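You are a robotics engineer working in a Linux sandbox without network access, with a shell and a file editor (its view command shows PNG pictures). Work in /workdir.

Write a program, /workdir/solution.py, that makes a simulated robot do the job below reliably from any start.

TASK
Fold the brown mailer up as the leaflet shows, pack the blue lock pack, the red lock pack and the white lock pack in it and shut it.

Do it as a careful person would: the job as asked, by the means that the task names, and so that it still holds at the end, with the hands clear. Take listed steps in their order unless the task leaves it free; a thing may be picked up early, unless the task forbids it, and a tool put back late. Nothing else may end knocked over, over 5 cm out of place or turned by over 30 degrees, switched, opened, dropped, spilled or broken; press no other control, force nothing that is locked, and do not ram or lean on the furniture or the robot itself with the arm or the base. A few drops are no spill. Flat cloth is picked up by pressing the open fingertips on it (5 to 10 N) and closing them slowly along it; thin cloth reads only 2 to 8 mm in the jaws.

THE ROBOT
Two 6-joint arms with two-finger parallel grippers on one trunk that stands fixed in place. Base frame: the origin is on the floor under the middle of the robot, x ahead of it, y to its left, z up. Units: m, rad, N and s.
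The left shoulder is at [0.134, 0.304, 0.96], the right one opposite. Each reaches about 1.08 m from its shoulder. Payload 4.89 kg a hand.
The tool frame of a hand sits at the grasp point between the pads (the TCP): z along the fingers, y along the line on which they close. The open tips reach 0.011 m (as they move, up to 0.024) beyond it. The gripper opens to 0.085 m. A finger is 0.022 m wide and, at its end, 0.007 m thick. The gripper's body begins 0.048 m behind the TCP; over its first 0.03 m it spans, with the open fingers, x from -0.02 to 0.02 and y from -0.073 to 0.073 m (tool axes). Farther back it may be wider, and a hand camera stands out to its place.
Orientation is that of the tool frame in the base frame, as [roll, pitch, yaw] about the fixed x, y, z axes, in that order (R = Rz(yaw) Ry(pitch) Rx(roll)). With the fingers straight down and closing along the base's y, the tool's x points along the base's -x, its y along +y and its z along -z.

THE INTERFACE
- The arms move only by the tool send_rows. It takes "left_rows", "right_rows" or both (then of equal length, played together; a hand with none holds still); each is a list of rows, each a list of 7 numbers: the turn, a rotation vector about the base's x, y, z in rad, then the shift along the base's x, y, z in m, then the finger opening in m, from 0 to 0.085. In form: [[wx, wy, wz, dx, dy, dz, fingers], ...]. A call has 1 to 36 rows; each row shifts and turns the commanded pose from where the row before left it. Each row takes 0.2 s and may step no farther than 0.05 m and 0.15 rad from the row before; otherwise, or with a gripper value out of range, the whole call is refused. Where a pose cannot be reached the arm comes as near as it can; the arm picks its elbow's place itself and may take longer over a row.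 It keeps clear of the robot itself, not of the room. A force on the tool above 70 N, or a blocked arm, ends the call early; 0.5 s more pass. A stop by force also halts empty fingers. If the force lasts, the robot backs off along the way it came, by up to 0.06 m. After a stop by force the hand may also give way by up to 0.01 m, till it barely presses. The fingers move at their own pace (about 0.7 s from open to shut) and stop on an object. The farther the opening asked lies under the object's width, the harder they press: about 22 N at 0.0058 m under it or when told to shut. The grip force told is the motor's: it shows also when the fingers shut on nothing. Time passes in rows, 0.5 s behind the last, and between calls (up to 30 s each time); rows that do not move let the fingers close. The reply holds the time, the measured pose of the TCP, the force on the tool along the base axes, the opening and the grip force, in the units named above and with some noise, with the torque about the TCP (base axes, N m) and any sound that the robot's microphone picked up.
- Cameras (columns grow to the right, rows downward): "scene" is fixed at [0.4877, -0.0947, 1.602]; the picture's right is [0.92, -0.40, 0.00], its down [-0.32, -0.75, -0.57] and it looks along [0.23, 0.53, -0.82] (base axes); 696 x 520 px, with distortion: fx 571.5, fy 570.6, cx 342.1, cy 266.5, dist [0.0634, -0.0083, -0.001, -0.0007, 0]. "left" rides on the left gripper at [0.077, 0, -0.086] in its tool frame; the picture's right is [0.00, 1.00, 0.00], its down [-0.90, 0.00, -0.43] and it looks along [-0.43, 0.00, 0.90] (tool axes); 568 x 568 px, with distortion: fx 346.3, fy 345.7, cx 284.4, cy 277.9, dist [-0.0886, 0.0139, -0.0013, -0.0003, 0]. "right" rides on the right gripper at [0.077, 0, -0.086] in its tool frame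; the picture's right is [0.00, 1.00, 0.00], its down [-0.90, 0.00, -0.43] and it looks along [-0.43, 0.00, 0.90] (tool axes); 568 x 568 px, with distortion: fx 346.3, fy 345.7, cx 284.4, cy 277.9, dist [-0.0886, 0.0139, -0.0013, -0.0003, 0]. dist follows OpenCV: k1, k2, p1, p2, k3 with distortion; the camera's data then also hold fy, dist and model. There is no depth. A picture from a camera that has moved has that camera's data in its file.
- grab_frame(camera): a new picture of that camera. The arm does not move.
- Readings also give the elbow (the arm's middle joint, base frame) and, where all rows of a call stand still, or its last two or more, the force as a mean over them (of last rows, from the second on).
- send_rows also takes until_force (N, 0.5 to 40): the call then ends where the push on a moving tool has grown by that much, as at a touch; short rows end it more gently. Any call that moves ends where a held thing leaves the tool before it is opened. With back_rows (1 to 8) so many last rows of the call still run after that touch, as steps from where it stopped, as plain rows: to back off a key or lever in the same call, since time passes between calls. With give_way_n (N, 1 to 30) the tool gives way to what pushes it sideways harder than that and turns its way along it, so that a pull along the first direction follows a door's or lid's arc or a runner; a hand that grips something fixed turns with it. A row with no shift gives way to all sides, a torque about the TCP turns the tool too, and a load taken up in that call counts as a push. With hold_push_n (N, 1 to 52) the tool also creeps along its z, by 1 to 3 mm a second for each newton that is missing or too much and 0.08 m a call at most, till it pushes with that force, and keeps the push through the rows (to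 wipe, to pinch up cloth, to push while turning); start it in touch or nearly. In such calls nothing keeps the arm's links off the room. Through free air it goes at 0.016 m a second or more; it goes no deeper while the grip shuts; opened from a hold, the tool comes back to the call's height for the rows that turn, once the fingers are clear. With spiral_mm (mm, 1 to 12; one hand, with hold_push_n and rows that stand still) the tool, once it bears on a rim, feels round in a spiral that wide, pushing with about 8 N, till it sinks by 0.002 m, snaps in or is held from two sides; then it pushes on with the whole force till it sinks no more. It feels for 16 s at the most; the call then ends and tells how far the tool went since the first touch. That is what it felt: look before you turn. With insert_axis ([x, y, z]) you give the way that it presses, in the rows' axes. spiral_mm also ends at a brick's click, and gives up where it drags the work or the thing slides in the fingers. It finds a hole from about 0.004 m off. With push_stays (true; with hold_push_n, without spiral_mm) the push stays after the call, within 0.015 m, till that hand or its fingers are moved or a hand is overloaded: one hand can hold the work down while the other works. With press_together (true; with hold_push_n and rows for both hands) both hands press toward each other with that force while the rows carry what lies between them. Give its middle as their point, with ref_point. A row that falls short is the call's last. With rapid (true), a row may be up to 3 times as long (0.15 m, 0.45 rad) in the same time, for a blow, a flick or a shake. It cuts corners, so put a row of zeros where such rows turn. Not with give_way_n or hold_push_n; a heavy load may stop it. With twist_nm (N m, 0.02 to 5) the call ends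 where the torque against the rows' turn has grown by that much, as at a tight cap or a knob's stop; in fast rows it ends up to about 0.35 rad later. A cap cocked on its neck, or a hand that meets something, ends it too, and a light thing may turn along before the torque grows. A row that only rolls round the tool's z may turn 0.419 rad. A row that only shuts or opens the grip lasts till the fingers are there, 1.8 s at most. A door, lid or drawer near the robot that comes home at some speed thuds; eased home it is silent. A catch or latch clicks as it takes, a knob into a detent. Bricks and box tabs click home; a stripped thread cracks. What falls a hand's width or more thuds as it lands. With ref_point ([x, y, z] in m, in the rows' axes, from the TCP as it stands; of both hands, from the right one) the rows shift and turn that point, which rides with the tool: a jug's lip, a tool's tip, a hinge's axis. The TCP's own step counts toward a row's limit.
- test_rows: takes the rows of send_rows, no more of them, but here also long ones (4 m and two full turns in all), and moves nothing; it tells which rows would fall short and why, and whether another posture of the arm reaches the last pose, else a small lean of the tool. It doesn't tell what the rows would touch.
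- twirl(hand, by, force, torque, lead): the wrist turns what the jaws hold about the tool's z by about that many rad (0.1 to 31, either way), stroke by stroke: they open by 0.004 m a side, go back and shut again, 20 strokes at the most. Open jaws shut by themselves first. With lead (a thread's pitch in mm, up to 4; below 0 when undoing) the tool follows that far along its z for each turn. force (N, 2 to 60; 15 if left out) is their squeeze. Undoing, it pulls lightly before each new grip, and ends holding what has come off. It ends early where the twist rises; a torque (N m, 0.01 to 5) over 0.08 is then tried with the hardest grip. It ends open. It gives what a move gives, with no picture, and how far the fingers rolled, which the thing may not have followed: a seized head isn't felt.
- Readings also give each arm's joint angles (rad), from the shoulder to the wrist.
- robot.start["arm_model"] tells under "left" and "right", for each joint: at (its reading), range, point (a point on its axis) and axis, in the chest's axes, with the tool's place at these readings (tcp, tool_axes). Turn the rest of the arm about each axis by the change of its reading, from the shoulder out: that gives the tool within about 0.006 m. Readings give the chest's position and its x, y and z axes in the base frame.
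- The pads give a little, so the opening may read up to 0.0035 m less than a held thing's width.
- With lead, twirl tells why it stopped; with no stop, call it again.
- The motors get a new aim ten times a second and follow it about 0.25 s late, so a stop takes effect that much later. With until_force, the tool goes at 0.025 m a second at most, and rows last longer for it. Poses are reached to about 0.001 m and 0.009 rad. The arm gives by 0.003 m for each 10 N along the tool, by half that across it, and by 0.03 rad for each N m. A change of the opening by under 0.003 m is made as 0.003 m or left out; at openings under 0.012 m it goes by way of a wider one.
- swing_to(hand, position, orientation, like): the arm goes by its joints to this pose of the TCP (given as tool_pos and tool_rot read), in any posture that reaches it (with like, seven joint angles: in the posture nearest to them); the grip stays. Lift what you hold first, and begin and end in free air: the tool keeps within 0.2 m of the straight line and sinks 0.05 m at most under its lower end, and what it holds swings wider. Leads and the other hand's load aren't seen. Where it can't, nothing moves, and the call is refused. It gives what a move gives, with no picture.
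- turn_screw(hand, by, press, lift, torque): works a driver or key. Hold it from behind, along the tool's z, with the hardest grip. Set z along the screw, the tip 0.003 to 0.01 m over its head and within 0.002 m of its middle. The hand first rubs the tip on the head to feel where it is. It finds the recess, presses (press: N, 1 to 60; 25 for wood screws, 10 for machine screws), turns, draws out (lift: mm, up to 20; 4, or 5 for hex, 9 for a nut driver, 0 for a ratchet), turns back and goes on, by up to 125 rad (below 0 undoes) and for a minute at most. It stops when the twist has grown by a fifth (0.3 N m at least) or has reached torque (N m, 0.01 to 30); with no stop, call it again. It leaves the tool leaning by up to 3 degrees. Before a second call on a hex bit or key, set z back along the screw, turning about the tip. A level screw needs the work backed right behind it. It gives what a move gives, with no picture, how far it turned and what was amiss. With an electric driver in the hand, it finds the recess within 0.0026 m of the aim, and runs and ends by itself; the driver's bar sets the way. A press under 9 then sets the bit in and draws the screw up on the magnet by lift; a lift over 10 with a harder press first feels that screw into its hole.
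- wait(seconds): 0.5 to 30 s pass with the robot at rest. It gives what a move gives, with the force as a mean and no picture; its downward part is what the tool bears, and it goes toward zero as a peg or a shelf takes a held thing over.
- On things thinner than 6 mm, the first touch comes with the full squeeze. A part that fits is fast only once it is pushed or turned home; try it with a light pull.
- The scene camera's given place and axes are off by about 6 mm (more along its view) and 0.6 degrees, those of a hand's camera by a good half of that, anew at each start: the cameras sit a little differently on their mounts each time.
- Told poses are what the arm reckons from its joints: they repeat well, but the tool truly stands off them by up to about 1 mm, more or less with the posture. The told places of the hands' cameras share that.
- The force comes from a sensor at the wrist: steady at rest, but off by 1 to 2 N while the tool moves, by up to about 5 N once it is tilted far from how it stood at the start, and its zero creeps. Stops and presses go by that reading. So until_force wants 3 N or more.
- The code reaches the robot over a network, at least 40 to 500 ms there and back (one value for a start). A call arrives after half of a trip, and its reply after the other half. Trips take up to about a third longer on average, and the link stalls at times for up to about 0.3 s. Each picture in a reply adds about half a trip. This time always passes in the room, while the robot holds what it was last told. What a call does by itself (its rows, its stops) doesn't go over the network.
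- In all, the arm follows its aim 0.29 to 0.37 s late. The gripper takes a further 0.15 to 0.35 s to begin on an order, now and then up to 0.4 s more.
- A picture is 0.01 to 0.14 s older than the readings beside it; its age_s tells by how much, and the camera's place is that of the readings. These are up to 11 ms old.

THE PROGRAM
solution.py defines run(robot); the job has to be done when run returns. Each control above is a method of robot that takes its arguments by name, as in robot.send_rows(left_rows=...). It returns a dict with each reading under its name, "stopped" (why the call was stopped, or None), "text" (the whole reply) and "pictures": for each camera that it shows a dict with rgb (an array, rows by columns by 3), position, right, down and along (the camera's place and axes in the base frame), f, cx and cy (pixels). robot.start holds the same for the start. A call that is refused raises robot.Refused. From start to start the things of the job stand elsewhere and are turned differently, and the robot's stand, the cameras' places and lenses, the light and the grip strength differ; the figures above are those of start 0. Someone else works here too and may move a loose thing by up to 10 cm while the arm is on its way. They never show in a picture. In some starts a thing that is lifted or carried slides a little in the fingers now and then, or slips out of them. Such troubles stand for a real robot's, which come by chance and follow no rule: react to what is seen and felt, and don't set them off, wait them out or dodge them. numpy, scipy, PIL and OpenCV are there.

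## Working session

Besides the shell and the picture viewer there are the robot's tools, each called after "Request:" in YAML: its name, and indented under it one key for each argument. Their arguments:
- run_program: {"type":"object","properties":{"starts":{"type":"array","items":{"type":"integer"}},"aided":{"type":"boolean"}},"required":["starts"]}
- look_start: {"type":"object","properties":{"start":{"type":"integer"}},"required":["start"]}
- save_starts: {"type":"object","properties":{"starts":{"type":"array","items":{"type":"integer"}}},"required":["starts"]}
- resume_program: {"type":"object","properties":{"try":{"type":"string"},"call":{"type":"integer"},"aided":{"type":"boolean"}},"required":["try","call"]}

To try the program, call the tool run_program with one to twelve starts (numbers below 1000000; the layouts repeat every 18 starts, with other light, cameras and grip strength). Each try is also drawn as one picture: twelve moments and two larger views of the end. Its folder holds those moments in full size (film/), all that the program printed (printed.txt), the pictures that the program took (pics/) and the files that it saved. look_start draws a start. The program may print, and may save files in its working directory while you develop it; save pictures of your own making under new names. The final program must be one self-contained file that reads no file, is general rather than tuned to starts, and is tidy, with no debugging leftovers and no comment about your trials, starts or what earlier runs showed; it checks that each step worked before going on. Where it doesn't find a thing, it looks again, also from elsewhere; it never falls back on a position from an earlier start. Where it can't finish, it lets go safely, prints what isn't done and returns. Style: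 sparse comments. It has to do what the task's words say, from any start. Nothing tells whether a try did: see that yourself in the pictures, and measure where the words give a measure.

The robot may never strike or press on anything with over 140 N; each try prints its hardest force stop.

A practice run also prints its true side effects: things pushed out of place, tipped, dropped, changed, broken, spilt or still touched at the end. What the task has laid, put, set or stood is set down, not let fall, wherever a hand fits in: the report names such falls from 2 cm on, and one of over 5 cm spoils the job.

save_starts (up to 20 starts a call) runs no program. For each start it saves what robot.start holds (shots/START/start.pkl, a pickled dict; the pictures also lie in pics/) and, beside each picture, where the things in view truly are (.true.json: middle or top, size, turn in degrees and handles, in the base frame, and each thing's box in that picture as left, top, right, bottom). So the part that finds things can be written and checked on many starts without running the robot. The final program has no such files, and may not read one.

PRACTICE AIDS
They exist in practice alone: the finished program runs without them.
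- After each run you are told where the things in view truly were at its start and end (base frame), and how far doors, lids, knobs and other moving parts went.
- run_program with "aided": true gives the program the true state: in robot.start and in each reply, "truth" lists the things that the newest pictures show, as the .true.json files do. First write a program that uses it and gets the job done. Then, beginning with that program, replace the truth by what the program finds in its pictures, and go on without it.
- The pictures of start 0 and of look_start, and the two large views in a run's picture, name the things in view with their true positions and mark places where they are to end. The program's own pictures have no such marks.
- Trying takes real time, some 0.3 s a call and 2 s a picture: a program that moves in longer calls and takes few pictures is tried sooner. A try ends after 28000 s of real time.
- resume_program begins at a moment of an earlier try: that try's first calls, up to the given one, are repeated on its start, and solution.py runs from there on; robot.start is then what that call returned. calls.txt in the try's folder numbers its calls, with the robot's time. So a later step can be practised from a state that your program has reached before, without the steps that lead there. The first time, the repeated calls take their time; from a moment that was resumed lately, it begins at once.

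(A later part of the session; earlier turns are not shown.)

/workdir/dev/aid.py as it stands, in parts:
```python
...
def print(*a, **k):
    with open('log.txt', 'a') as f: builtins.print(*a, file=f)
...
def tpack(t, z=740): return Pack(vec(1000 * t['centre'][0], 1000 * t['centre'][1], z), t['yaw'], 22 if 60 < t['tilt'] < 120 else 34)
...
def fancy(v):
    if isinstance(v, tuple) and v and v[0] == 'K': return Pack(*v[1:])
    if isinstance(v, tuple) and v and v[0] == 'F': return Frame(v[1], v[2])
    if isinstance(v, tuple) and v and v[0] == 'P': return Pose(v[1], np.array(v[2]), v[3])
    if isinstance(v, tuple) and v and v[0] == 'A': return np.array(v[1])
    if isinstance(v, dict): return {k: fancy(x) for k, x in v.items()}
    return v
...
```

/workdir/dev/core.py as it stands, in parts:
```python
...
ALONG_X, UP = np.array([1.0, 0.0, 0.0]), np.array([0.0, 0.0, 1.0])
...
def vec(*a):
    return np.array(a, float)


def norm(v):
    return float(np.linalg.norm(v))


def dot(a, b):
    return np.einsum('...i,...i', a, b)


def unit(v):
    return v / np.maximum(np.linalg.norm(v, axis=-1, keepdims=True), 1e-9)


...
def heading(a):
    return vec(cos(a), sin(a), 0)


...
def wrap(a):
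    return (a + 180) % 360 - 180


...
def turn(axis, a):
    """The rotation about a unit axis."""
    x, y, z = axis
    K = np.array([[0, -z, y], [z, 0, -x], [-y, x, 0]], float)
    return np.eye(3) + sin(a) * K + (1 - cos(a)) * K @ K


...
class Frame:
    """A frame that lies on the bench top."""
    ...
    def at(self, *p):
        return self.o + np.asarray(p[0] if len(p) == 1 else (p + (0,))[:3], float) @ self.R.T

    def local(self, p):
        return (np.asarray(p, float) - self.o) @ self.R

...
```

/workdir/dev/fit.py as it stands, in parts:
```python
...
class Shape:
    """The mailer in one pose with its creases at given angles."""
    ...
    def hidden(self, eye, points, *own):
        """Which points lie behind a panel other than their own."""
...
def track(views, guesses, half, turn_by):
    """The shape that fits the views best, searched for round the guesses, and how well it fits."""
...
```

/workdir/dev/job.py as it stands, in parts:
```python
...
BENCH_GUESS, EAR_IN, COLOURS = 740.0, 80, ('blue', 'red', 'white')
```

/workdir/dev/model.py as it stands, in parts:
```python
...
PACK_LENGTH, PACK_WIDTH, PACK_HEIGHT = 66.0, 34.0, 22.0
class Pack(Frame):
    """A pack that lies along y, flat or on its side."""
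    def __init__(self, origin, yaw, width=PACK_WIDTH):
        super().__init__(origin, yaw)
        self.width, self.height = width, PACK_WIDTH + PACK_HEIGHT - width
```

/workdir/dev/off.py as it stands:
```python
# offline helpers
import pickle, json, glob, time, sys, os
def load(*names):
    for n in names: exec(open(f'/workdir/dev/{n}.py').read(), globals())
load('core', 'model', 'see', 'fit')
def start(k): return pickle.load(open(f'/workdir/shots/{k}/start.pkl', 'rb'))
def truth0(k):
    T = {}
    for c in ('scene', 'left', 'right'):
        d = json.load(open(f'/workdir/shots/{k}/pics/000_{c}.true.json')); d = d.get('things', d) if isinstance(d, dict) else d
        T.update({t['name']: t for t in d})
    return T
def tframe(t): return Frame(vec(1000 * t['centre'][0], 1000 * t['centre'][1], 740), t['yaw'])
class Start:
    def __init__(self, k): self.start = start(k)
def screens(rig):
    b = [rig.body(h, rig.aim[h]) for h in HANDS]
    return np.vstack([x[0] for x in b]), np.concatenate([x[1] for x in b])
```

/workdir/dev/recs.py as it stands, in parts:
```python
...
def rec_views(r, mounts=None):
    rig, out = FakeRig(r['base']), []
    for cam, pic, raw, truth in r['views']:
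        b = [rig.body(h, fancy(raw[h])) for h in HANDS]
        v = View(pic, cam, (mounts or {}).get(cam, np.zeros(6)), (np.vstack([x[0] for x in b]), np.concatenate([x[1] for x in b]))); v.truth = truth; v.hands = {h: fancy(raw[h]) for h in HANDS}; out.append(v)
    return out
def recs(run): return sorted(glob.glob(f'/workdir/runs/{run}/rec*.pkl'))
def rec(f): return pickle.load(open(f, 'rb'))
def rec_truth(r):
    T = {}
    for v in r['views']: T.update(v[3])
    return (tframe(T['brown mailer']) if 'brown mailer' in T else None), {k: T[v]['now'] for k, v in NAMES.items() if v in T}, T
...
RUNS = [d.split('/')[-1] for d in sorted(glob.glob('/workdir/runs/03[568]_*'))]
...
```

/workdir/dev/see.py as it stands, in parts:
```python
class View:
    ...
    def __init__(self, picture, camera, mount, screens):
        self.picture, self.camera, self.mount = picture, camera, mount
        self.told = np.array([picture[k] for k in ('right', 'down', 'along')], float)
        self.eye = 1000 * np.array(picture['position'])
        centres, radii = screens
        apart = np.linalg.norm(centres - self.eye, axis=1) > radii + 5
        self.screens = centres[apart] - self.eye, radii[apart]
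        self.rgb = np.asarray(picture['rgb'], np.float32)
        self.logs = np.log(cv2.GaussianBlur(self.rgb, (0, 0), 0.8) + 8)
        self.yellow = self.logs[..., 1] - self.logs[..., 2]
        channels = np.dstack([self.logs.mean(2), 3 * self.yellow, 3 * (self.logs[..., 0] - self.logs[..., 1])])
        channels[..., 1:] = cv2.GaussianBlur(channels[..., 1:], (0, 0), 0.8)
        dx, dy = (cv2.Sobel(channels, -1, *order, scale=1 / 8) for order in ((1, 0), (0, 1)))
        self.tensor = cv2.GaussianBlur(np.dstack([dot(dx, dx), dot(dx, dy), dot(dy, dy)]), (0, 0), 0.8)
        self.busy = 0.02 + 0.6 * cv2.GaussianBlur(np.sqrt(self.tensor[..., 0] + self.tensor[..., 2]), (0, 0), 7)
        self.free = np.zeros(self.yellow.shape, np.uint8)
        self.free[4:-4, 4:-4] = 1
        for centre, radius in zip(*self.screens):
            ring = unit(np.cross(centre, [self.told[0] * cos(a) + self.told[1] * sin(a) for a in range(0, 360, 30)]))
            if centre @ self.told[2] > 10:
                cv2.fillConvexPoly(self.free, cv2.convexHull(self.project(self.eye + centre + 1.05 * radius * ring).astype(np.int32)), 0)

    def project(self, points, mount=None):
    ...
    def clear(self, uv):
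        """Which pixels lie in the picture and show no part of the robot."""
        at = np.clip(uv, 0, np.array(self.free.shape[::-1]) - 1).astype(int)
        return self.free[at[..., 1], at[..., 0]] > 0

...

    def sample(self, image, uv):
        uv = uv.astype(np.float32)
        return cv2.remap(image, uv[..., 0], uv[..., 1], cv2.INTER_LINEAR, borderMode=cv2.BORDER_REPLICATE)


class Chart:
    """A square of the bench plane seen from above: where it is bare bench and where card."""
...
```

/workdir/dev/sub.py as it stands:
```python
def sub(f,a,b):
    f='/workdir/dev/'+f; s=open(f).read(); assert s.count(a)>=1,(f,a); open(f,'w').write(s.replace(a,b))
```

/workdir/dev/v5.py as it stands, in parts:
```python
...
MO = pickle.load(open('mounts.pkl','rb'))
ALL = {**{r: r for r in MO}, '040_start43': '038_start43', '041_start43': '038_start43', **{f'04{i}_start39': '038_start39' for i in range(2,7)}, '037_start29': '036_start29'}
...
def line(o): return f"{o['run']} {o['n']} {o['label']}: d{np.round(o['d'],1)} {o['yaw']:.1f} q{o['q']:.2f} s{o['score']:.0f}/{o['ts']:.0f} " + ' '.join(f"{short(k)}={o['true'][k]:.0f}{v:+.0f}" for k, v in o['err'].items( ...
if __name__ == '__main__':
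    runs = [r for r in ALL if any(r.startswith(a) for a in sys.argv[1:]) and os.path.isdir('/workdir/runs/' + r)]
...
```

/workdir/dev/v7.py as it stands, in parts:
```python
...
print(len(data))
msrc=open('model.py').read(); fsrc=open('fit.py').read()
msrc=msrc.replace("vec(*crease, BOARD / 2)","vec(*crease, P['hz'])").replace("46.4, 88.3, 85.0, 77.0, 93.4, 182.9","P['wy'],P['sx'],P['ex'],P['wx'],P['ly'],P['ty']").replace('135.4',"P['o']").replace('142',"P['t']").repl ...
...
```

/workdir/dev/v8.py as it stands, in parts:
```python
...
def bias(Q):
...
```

View /workdir/dev/m0.png

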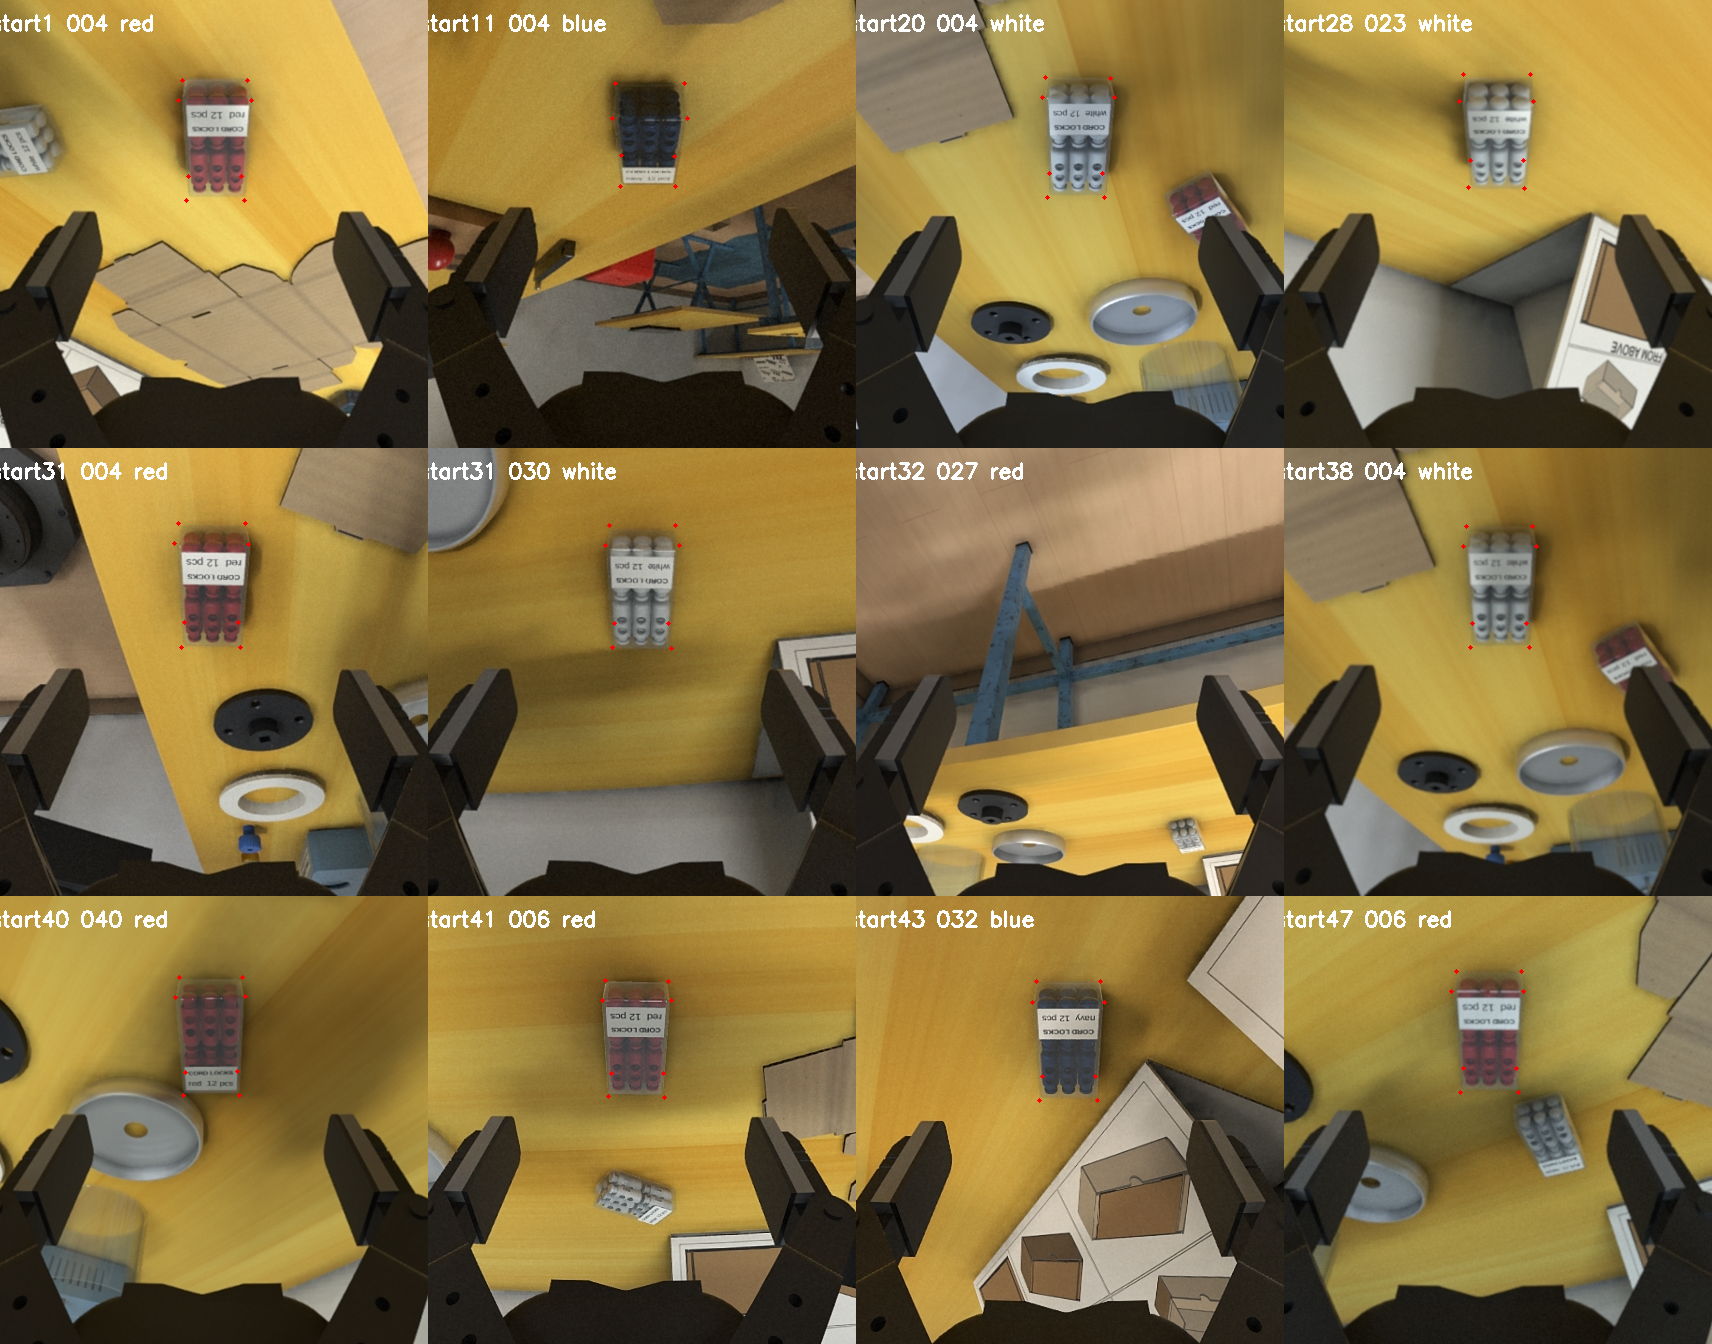

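```bash
cd /workdir/dev; cat > v10.py <<'E'
exec(open('/workdir/dev/v5.py').read().split("if __name__")[0])
D={}
for run in RUNS:
    r=rec(f'/workdir/runs/{run}/rec003.pkl'); V=rec_views(r,MO[run][0]); M,_,T=rec_truth(r)
    for v in V:
        ref=np.median(v.logs[(v.yellow>.52)&(v.free>0)],0)
        def add(name,pts):
            uv=v.project(pts)
            if v.clear(uv).all(): D.setdefault(name,[]).append((v.sample(v.logs,uv[None])[0],ref,v.sample(v.busy,uv[None])[0].mean()))
        for c in COLOURS:
            P=tpack(T[c+' lock pack']); g=np.array([(x,y,20) for x in range(-12,13,3) for y in range(-28,29,4)]); add(c,P.at(g))
        for n in ('black rotor','round metal liner','white baffle ring'):
            if n in T: add(n,1000*np.array(T[n]['centre'])+np.array([r_*heading(a) for a in range(0,360,20) for r_ in ((36,40) if 'ring' in n else (15,25))]))
        add('card',M.at([(x,y,3) for x in range(-60,61,20) for y in range(-60,170,20)]))
        D.setdefault('bench',[]).append((ref[None],ref,0))
W=900; im=np.full((W,2*W,3),255,np.uint8)
col={'blue':(255,0,0),'red':(0,0,255),'white':(150,150,150),'black rotor':(0,0,0),'round metal liner':(255,200,0),'white baffle ring':(200,0,200),'card':(0,100,150),'bench':(0,200,200)}
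rng=np.random.default_rng(0)
for n,L in D.items():
    X=np.vstack([l for l,_,_ in L]); Rf=np.vstack([np.tile(f,(len(l),1)) for l,f,_ in L])
    u,v,l=X[:,0]-X[:,1],X[:,1]-X[:,2],X[:,1]-Rf[:,1]
    print(n,len(L),'u',np.round(np.percentile(u,[5,25,50,75,95]),2),'v',np.round(np.percentile(v,[5,25,50,75,95]),2),'l',np.round(np.percentile(l,[5,25,50,75,95]),2),'busy',np.round(np.percentile([b for *_,b in L],[5,50,95]),3))
    for i in rng.choice(len(X),min(len(X),1500),replace=False):
        cv2.circle(im,(int(300+u[i]*500),int(600-v[i]*500)),1,col[n],-1); cv2.circle(im,(int(W+300+(u[i]+v[i])*400),int(200-l[i]*300)),1,col[n],-1)
cv2.line(im,(300,0),(300,W),(0,0,0)); cv2.line(im,(0,600),(W,600),(0,0,0)); cv2.line(im,(W+300,0),(W+300,W),(0,0,0)); cv2.line(im,(W,200),(2*W,200),(0,0,0))
cv2.imwrite('m0.png',im)
E
python3 v10.py
```

```text
blue 150 u [-0.16 -0.1  -0.06 -0.01  0.04] v [-0.21 -0.14 -0.06  0.02  0.18] l [-0.89 -0.74 -0.62  0.12  0.31] busy [0.109 0.138 0.164]
red 107 u [-0.03  0.04  0.33  0.43  0.52] v [-0.08 -0.02  0.01  0.04  0.18] l [-0.93 -0.82 -0.71  0.07  0.28] busy [0.116 0.139 0.159]
white 121 u [-0.08 -0.05 -0.03 -0.    0.04] v [-0.04  0.    0.02  0.05  0.15] l [-0.42 -0.19 -0.05  0.13  0.3 ] busy [0.094 0.115 0.137]
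card 185 u [0.07 0.11 0.13 0.15 0.17] v [0.18 0.23 0.25 0.27 0.31] l [-0.34 -0.21 -0.17 -0.13 -0.08] busy [0.027 0.029 0.032]
bench 220 u [0.14 0.17 0.19 0.2  0.23] v [0.7  0.75 0.77 0.79 0.84] l [0. 0. 0. 0. 0.] busy [0. 0. 0.]
round metal liner 56 u [-0.08 -0.05 -0.03  0.    0.08] v [-0.06 -0.02  0.    0.04  0.18] l [-0.27 -0.18 -0.12  0.01  0.06] busy [0.051 0.083 0.104]
black rotor 48 u [-0.09 -0.05 -0.02  0.02  0.11] v [-0.09 -0.04 -0.    0.05  0.24] l [-1.69 -1.38 -1.17 -1.08 -0.95] busy [0.061 0.105 0.187]
white baffle ring 7 u [-0.06 -0.03 -0.02 -0.    0.04] v [-0.04  0.    0.02  0.05  0.09] l [-0.1   0.09  0.24  0.27  0.31] busy [0.154 0.16  0.172]
```

View /workdir/dev/m0.png

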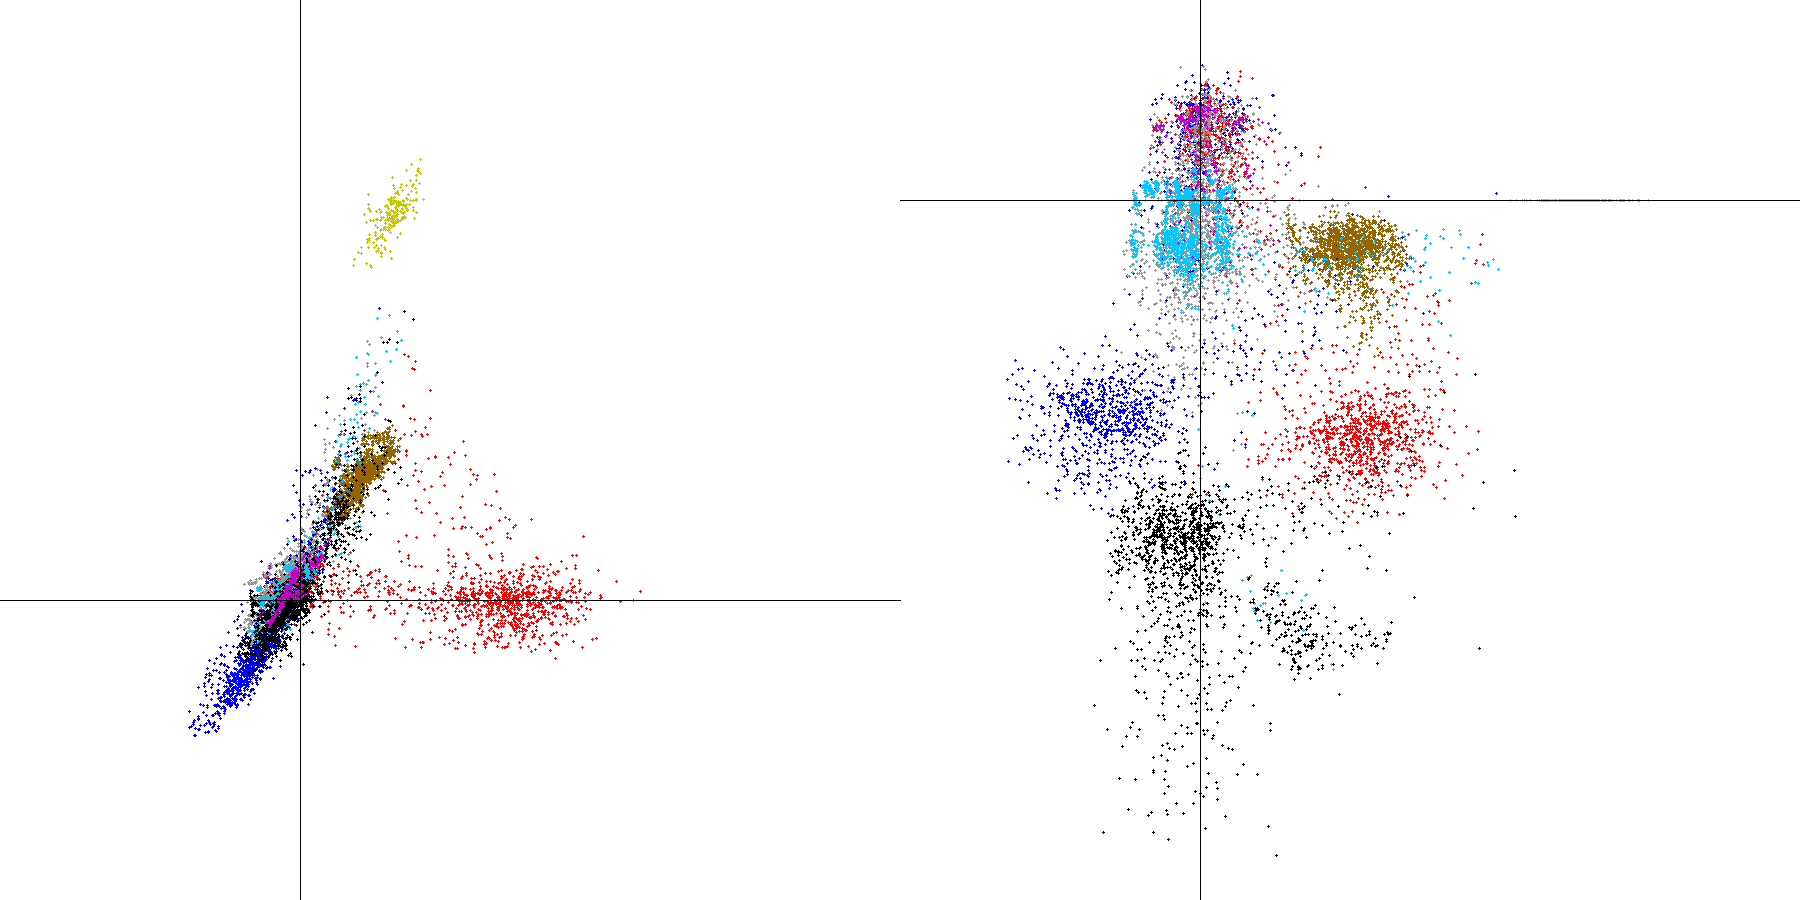

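```bash
cd /workdir/dev; grep -n "0.9)" model.py; grep -n "1.2 \* np.where" fit.py
cat > packs.py <<'E'


def ramp(x, zero, one):
    return np.clip((x - zero) / (one - zero), 0, 1)


def pack_tints(view):
    """For each pixel, how much it looks like each kind of lock; white also stands for the labels."""
    bench = view.logs[(view.yellow > 0.52) & (view.free > 0)]
    r, g, b = np.moveaxis(view.logs - (np.median(bench, 0) if len(bench) > 3000 else vec(5.3, 5.11, 4.34)) + vec(0.19, 0, -0.77), -1, 0)
    plain, pale = ramp(g - b, 0.26, 0.1), ramp(g, -0.62, -0.4)
    red = plain * ramp(r - g - (g - b) / 2, 0.1, 0.22)
    blue = ramp(r - b, 0.08, -0.08) * (1 - pale) * ramp(g, -1.35, -1.05)
    return {'red': np.float32(red), 'blue': np.float32(blue), 'white': np.float32(plain * pale * (1 - red))}


class PackFinder:
    """Finds the pack of one colour in some views, leaving out what the mailer hides."""

    def __init__(self, views, colour, shape):
        self.views, self.colour, self.shape = views, colour, shape
        self.own = [view.tints()[colour] for view in views]
        self.like = [np.maximum(own, view.tints()['white']) for own, view in zip(self.own, views)]

    def shown(self, view, points):
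        uv = view.project(points)
        return uv, view.clear(uv) & ~self.shape.hidden(view.eye, points)

    def top(self, P):
        """How many views show the pack's top, and how much of it has the pack's colour."""
        points = P.at([(x * P.width, y, P.height - 1) for x in (-0.35, -0.12, 0.12, 0.35) for y in range(-27, 28, 6)])
        seen = own = like = 0
        for view, *maps in zip(self.views, self.own, self.like):
            uv, shown = self.shown(view, points)
            seen, own, like = seen + shown.sum(), *(total + view.sample(image, uv[None])[0] @ shown for total, image in zip((own, like), maps))
        return seen / len(points), min(like, 2.2 * own) / max(seen, 1)

    def rim(self, P, width):
        """How much more like the pack the pictures are just inside its outline than just outside."""
        corners = P.at([(a * (P.width / 2 - 1.5), b * 31.5, z) for a in (-1, 1) for b in (-1, 1) for z in (3, P.height - 1)])
        total, count, shares = 0.0, 12.0, np.linspace(0.06, 0.94, 8)[:, None, None]
        for view, like in zip(self.views, self.like):
            ring = corners[cv2.convexHull(np.float32(view.project(corners)), returnPoints=False)[:, 0]]
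            sides = np.roll(ring, -1, 0) - ring
            points, sides = (ring + shares * sides).reshape(-1, 3), np.tile(sides, (len(shares), 1))
            out = np.cross(sides, unit(points - view.eye))
            weight = np.linalg.norm(out, axis=1) / 32 * self.shown(view, points)[1]
            out = unit(out) * np.sign(dot(out, points - corners.mean(0)))[:, None]
            values = view.sample(like, view.project(points[:, None] + width * vec(-1, -0.6, -0.2, 0.2, 0.6, 1)[:, None] * out[:, None]))
            total, count = total + weight @ values @ vec(1, 1, 1, -1, -1, -1) / 3, count + weight.sum()
        return total / (count - 12 + 12 / 3)

    def refine(self, P):
        for step in (4, 2, 1, 0.5):
            width = max(2.5, 2 * step)
            best = self.rim(P, width)
            for _ in range(6):
                near = [P.shifted(*(k * step * move)) for k in (-1, 1) for move in np.diag([1, 1, 2])]
                scores = [self.rim(Q, width) for Q in near]
                if max(scores) <= best:
                    break
                P, best = near[np.argmax(scores)], max(scores)
        return P

    def rate(self, P):
        seen, colour = self.top(P)
        return min(seen / 0.6, 1) * colour * self.rim(P, 6)

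    def candidates(self, middle, half):
        chart = Chart([], Frame(middle + (PACK_HEIGHT - 5) * UP, 0), half + 48, 3.0)
        own, like, count = np.zeros((3, *chart.points.shape[:2]), np.float32)
        for view, *maps in zip(self.views, self.own, self.like):
            uv, shown = (a.reshape(own.shape + a.shape[1:]) for a in self.shown(view, chart.points.reshape(-1, 3)))
            own, like, count = own + view.sample(maps[0], uv) * shown, like + view.sample(maps[1], uv) * shown, count + shown
        own, like, scores = own / (count + 0.3), like / (count + 0.3), []
        grid = 3.0 * np.dstack([*np.meshgrid(*[np.arange(-16, 17)] * 2), np.zeros((33, 33))])
        for yaw in range(0, 180, 15):
            beyond = (np.abs(grid @ turn(UP, yaw)) - (15, 31, 0))[..., :2].max(-1)
            inside, ring = (np.float32(mask / mask.sum()) for mask in (beyond < 0, (beyond > 4) & (beyond < 14)))
            filled, coloured, round_it = (cv2.matchTemplate(a, b, cv2.TM_CCORR) for a, b in ((like, inside), (own, inside), (like, ring)))
            scores.append(np.minimum(filled, 2.2 * coloured) * (1 - round_it))
        best, yaws = np.max(scores, 0), 15 * np.argmax(scores, 0)
        for _ in range(3):
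            _, score, _, (x, y) = cv2.minMaxLoc(best)
            if score > 0.2:
                yield Pack(vec(*chart.points[y + 16, x + 16, :2], middle[2]), yaws[y, x])
            cv2.circle(best, (x, y), 9, 0, -1)

    def find(self, middle, half):
        """The best pack near the middle, flat or on its side, and how well it matches."""
        found = [self.refine(Pack(P.o, P.yaw, width)) for P in self.candidates(middle, half) for width in (PACK_WIDTH, PACK_HEIGHT)]
        return max(((self.rate(P) - 0.05 * (P.height > P.width), P) for P in found), key=lambda f: f[0], default=(0.0, None))
E
python3 - <<'E'
from sub import sub
sub('model.py', "        self.width, self.height = width, PACK_WIDTH + PACK_HEIGHT - width\n", """        self.width, self.height = width, PACK_WIDTH + PACK_HEIGHT - width

    def shifted(self, x, y, yaw):
        return Pack(self.at(x, y), self.yaw + yaw, self.width)
""")
sub('see.py', "    def sample(self, image, uv):", """    def tints(self):
        self.tinted = self.tinted or pack_tints(self)
        return self.tinted

    def sample(self, image, uv):""")
sub('see.py', "self.picture, self.camera, self.mount = picture, camera, mount", "self.picture, self.camera, self.mount, self.tinted = picture, camera, mount, None")
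sub('off.py', "load('core', 'model', 'see', 'fit')", "load('core', 'model', 'see', 'fit', 'packs')")
E
cat > v11.py <<'E'
exec(open('/workdir/dev/v5.py').read().split("if __name__")[0])
def err(P, t):
    if P is None or t is None: return str(P is not None) + '/' + str(t is not None)
    Q = tpack(t); return f"{np.round(Q.local(P.o)[:2], 1)} {wrap(2 * (P.yaw - Q.yaw)) / 2:.1f} w{P.width:.0f}/{Q.width}"
def survey(run):
    r = rec(f'/workdir/runs/{run}/rec003.pkl'); mo, z = MO[run]; V = rec_views(r, mo); M, _, T = rec_truth(r); M = Frame(vec(*M.o[:2], z), M.yaw); out = run; t = time.time()
    for c in COLOURS:
        F = PackFinder(V, c, Shape(M, {})); s, P = F.find(M.o, 480)
        others = sorted(round(F.rate(F.refine(Q)), 2) for Q in F.candidates(M.o, 480) if norm(Q.o - P.o) > 30)
        out += f" | {c} {s:.2f} {err(P, T[c + ' lock pack'])} {others[-1:]}"
    return out + f' {time.time() - t:.1f}s'
def hover(run):
    out = []
    for f in recs(run):
        r = rec(f)
        if r['kind'] == 'pack':
            mo, z = MO[run]; V = rec_views(r, mo); st = fancy(r['state']); c = r['colour']
            F = PackFinder(V, c, Shape(st['M'], st['angles'])); s, P = F.find(vec(*st['packs'][c].o[:2], z), 120)
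            out.append(f"{run} {f[-7:-4]} {c} {s:.2f} {err(P, V[0].truth.get(c + ' lock pack'))} moved {norm(P.o - st['packs'][c].o) if P else -1:.0f}")
    return '\n'.join(out)
if __name__ == '__main__':
    with Pool(2) as p: print('\n'.join(x for x in p.map(globals()[sys.argv[1]], RUNS, 1) if x))
E
export OMP_NUM_THREADS=1 OPENBLAS_NUM_THREADS=1; time python3 v11.py survey; time python3 v11.py hover
```

```text
44:        S, c = turn((out[1], -out[0], 0), angles.get(name, 0.0)), vec(*crease, 0.9)
79:        points = points + 1.2 * np.where(cut[:, None], normal * np.sign(dot(across, normal))[:, None], crease)
035_start1 | blue 0.40 [-0.8  2.9] 4.0 w34/34 [np.float64(0.31)] | red 0.48 [-2.9  1.5] 4.0 w34/34 [np.float64(0.43)] | white 0.42 [0.6 2. ] -6.0 w34/34 [np.float64(0.36)] 18.6s
035_start11 | blue 0.40 [2.5 1.5] -5.0 w34/34 [np.float64(0.15)] | red 0.35 [-1.2 -7.9] -1.0 w34/34 [np.float64(0.29)] | white 0.49 [-1.9  1.3] 1.0 w34/34 [np.float64(0.32)] 17.6s
035_start4 | blue 0.21 [-3.4  4.7] 7.0 w34/34 [np.float64(0.18)] | red 0.47 [-2.6  0.7] 1.0 w34/34 [] | white 0.57 [-1.9  1.4] 1.0 w34/34 [np.float64(0.19)] 16.1s
035_start6 | blue 0.39 [-2.8  0.9] 5.0 w34/34 [] | red 0.48 [-1.6  0.3] 6.0 w34/34 [] | white 0.55 [-0.6  2.7] 0.0 w34/34 [np.float64(0.21)] 17.5s
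036_start20 | blue 0.33 [-3.   0.8] 6.0 w34/34 [] | red 0.32 [0.9 4.9] -6.0 w34/34 [np.float64(0.29)] | white 0.59 [-1.  -0.2] 2.0 w34/34 [np.float64(0.21)] 15.5s
036_start21 | blue 0.31 [-4.4  1.1] 6.0 w34/34 [] | red 0.47 [2.4 2. ] -3.0 w34/34 [np.float64(0.39)] | white 0.56 [-0.8  3.2] -2.0 w34/34 [np.float64(0.25)] 14.0s
036_start22 | blue 0.26 [-4.7  4.9] 10.0 w34/34 [np.float64(0.07)] | red 0.52 [-0.9  2.3] 2.0 w34/34 [np.float64(0.5)] | white 0.59 [-0.2  0.8] 2.0 w34/34 [np.float64(0.18)] 14.3s
036_start25 | blue 0.34 [ 3.7 -2.8] -6.0 w34/34 [] | red 0.43 [2.2 2.2] -3.0 w34/34 [np.float64(0.32)] | white 0.47 [1.6 3.2] -1.0 w34/34 [np.float64(0.23)] 14.8s
036_start28 | blue 0.26 [-1.8  5.9] 7.0 w34/34 [np.float64(0.07)] | red 0.43 [-1.2  1.3] -1.0 w34/34 [np.float64(0.42)] | white 0.37 [2.4 3.6] -2.0 w34/34 [np.float64(0.18)] 17.8s
036_start29 | blue 0.42 [1.3 2.5] -5.0 w34/34 [] | red 0.35 [2.  3.6] -7.0 w34/34 [np.float64(0.35)] | white 0.49 [-2.9  1.3] 2.0 w34/34 [np.float64(0.31)] 19.2s
036_start30 | blue 0.31 [3.1 2.2] -5.0 w34/34 [] | red 0.42 [-1.3  1.5] 0.0 w34/34 [] | white 0.57 [1.  1.5] 1.0 w34/34 [np.float64(0.23)] 21.5s
036_start31 | blue 0.44 [-1.6  1.6] -1.0 w34/34 [np.float64(0.37)] | red 0.47 [0.5 2.2] -5.0 w34/34 [np.float64(0.45)] | white 0.36 [1.5 4.2] -6.0 w34/34 [np.float64(0.23)] 22.5s
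036_start32 | blue 0.33 [-41.7 488.1] -28.0 w22/34 [np.float64(0.33)] | red 0.49 [-1.8  0.2] 4.0 w34/34 [np.float64(0.24)] | white 0.47 [2.5 0.7] -6.0 w34/34 [np.float64(0.24)] 13.8s
036_start34 | blue 0.46 [-0.9  0.9] 1.0 w34/34 [np.float64(0.38)] | red 0.49 [-1.2  1.3] 4.0 w34/34 [np.float64(0.49)] | white 0.52 [-0.   2.9] 0.0 w34/34 [np.float64(0.24)] 14.7s
038_start38 | blue 0.29 [ 3.1 -5.1] -7.0 w34/34 [np.float64(0.25)] | red 0.30 [2.8 5.3] -7.0 w34/34 [np.float64(0.26)] | white 0.57 [-0.6  1.3] 2.0 w34/34 [np.float64(0.22)] 17.0s
038_start39 | blue 0.34 [-2.4  2. ] 3.0 w34/34 [np.float64(0.0)] | red 0.46 [2.4 2. ] -2.0 w34/34 [np.float64(0.4)] | white 0.54 [-0.3  2.7] -2.0 w34/34 [np.float64(0.24)] 13.6s
038_start40 | blue 0.25 [-3.7  6.9] 8.0 w34/34 [np.float64(0.22)] | red 0.51 [-1.4 -1.3] 1.0 w34/34 [] | white 0.56 [-0.7  1.3] 2.0 w34/34 [np.float64(0.19)] 18.5s
038_start41 | blue 0.50 [-0.3  2.6] 1.0 w34/34 [np.float64(0.2)] | red 0.40 [-3.5 -0.2] 5.0 w34/34 [] | white 0.53 [-0.5  1.8] 2.0 w34/34 [np.float64(0.2)] 16.6s
038_start43 | blue 0.36 [ 3.8 -1.7] -6.0 w34/34 [np.float64(0.36)] | red 0.47 [2.7 1.7] -3.0 w34/34 [np.float64(0.47)] | white 0.58 [0.5 0.1] 0.0 w34/34 [np.float64(0.18)] 16.5s
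038_start47 | blue 0.41 [3.8 1.3] -5.0 w34/34 [np.float64(0.14)] | red 0.34 [-0.3 -6.3] -1.0 w34/34 [np.float64(0.31)] | white 0.49 [-2.3  1.1] 2.0 w34/34 [np.float64(0.35)] 20.4s
038_start50 | blue 0.33 [-4.2  0.7] 6.0 w34/34 [np.float64(0.12)] | red 0.50 [-1.4  1.2] 4.0 w34/34 [np.float64(0.5)] | white 0.47 [-2.1  0.8] 1.0 w34/34 [np.float64(0.2)] 16.7s
038_start52 | blue 0.47 [0.5 2.2] 1.0 w34/34 [np.float64(0.38)] | red 0.43 [-3.   3.8] 5.0 w34/34 [np.float64(0.34)] | white 0.49 [0.9 1.9] 1.0 w34/34 [np.float64(0.23)] 16.2s
035_start1 004 red 0.51 [-0.6 -5. ] -1.0 w34/34 moved 5
035_start1 024 blue 0.52 [0.3 0.5] 2.0 w34/34 moved 1
035_start1 026 red 0.51 [0.2 6.3] 1.0 w34/34 moved 6
035_start1 028 white 0.57 [-0.  2.] 1.0 w34/34 moved 2
035_start11 004 blue 0.48 [0.3 2.3] -1.0 w34/34 moved 2
035_start6 019 blue 0.61 [-1.9  1.1] 1.0 w34/34 moved 3
035_start6 021 white 0.48 [-0.2  3.5] -1.0 w34/34 moved 4
035_start6 023 red 0.48 [ 0.5 -5.4] 0.0 w34/34 moved 6
036_start20 004 white 0.57 [-0.6 -3.9] 0.0 w34/34 moved 4
036_start21 004 blue 0.61 [-0.4  1.2] 0.0 w34/34 moved 2
036_start28 019 blue 0.47 [-0.1 -3.3] 0.0 w34/34 moved 3
036_start28 021 red 0.47 [-1.2 -3.2] 1.0 w34/34 moved 4
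036_start28 023 white 0.58 [-0.9 -2.7] 0.0 w34/34 moved 3
036_start29 004 blue 0.29 [-5.4  5.3] 3.0 w34/34 moved 71
036_start29 005 blue 0.43 [0.7 6.3] -2.0 w34/34 moved 6
036_start30 004 red 0.34 [-0.7  6.3] 1.0 w34/34 moved 6
036_start31 004 red 0.45 [-0.9 -7.7] -1.0 w34/34 moved 8
036_start31 025 blue 0.55 [-2.2 -1. ] 1.0 w34/34 moved 3
036_start31 026 blue 0.63 [-0.3  2.1] 1.0 w34/34 moved 3
036_start31 028 red 0.53 [ 0.6 -1.6] -1.0 w34/34 moved 2
036_start31 030 white 0.76 [0.9 3. ] 0.0 w34/34 moved 3
036_start32 004 blue 0.37 [-4.4 -0.7] 9.0 w34/34 moved 5
036_start32 023 blue 0.62 [-0.2 -1. ] 0.0 w34/34 moved 2
036_start32 025 red 0.00 False/True moved -1
036_start32 027 red 0.00 False/True moved -1
036_start32 029 red 0.00 False/True moved -1
036_start32 031 red 0.00 False/True moved -1
036_start34 004 white 0.47 [-0.3  4. ] 1.0 w34/34 moved 4
038_start38 004 white 0.59 [-0.6 -4.5] 1.0 w34/34 moved 5
038_start39 004 blue 0.59 [-1.4  2.1] 0.0 w34/34 moved 3
038_start40 034 blue 0.44 [0.7 9. ] 0.0 w34/34 moved 9
038_start40 036 blue 0.39 [ 0.1 -2.5] 3.0 w34/34 moved 3
038_start40 040 red 0.51 [-0.4  1.1] 0.0 w34/34 moved 1
038_start40 044 white 0.48 [-0.1 -4. ] 1.0 w34/34 moved 4
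038_start40 046 white 0.53 [ 0.2 -3.9] 1.0 w34/34 moved 5
038_start41 004 blue 0.52 [-0.1 -3. ] -1.0 w34/34 moved 3
038_start41 006 red 0.47 [ 0.9 -1.7] 0.0 w34/34 moved 2
038_start41 036 blue 0.54 [ 1.8 -1.7] -1.0 w34/34 moved 1
038_start41 040 red 0.44 [ 0.2 -1.5] 1.0 w34/34 moved 3
038_start41 044 white 0.68 [-0.5  1.5] 0.0 w34/34 moved 2
038_start43 032 blue 0.48 [-0.1  7.5] 0.0 w34/34 moved 7
038_start43 036 red 0.49 [-0.5  3. ] 0.0 w34/34 moved 3
038_start43 040 white 0.59 [ 0.7 -3.6] 1.0 w34/34 moved 4
038_start47 004 blue 0.45 [0.4 2. ] -1.0 w34/34 moved 2
038_start47 006 red 0.55 [-0.1 -3.5] 0.0 w34/34 moved 4
038_start47 038 blue 0.60 [-0.1  2.4] 0.0 w34/34 moved 1
038_start47 042 red 0.55 [-0.  -3.2] 2.0 w34/34 moved 3
038_start47 046 white 0.63 [-0.   1.5] 0.0 w34/34 moved 2
038_start50 004 red 0.54 [-0.1 -3. ] 1.0 w34/34 moved 3
038_start50 036 blue 0.34 [-4.7 -0.7] 9.0 w34/34 moved 5
038_start50 037 blue 0.39 [ 1.  -5.1] -2.0 w34/34 moved 6
038_start50 041 red 0.46 [0.3 7.2] 0.0 w34/34 moved 7
038_start50 045 white 0.61 [-0.5  1. ] -1.0 w34/34 moved 1
038_start52 004 white 0.47 [0.8 4. ] 0.0 w34/34 moved 4
038_start52 036 blue 0.63 [-0.1  1.3] -1.0 w34/34 moved 1
038_start52 040 red 0.58 [-0.2  1.7] 0.0 w34/34 moved 2
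038_start52 044 white 0.67 [ 0.9 -2.2] 0.0 w34/34 moved 2
real	3m13.695s
user	4m33.870s
sys	0m31.367s

real	0m15.068s
user	0m14.805s
sys	0m2.174s
```

```bash
cd /workdir/dev; cat > v12.py <<'E'
exec(open('/workdir/dev/v5.py').read().split("if __name__")[0])
rows=[]
for spec in sys.argv[1:]:
    run,n,c,i=spec.split(':'); r=rec(f'/workdir/runs/{run}/rec{int(n):03d}.pkl'); v=rec_views(r,MO[ALL[run]][0])[int(i)]; T=rec_truth(r)[2]; t=T[c+' lock pack']; P=tpack(t,1000*t['centre'][2]-11)
    C=v.project(P.at([(17*a,33*b,z) for a in (-1,1) for b in (-1,1) for z in (0,22)])); m=C.mean(0); h=int(np.abs(C-m).max()*1.35); x,y=(m-h).astype(int); k=300/(2*h)
    def crop(im): return cv2.warpAffine(im,np.float32([[k,0,-k*x],[0,k,-k*y]]),(300,300),flags=cv2.INTER_CUBIC)
    tt=v.tints(); a=crop(v.picture['rgb'][...,::-1].copy()); b=crop(np.uint8(255*np.dstack([tt['blue'],tt['white'],tt['red']]))); d=crop(cv2.cvtColor(np.uint8(np.clip(v.yellow*250+50,0,255)),cv2.COLOR_GRAY2BGR))
    for im in (a,b,d):
        for p in (C-(x,y))*k: cv2.circle(im,tuple(p.astype(int)),2,(0,255,255) if im is not a else (0,0,255),-1)
    rows.append(np.hstack([a,b,d]))
cv2.imwrite('m0.png',np.vstack([np.hstack(rows[i:i+2]) for i in range(0,len(rows),2)]))
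E
python3 v12.py 038_start40:34:blue:0 038_start50:41:red:0 038_start38:4:white:0 038_start50:36:blue:0 035_start4:3:blue:0 038_start38:3:red:8 036_start31:3:white:3 038_start40:49:red:0
```

```text
(no output)
```

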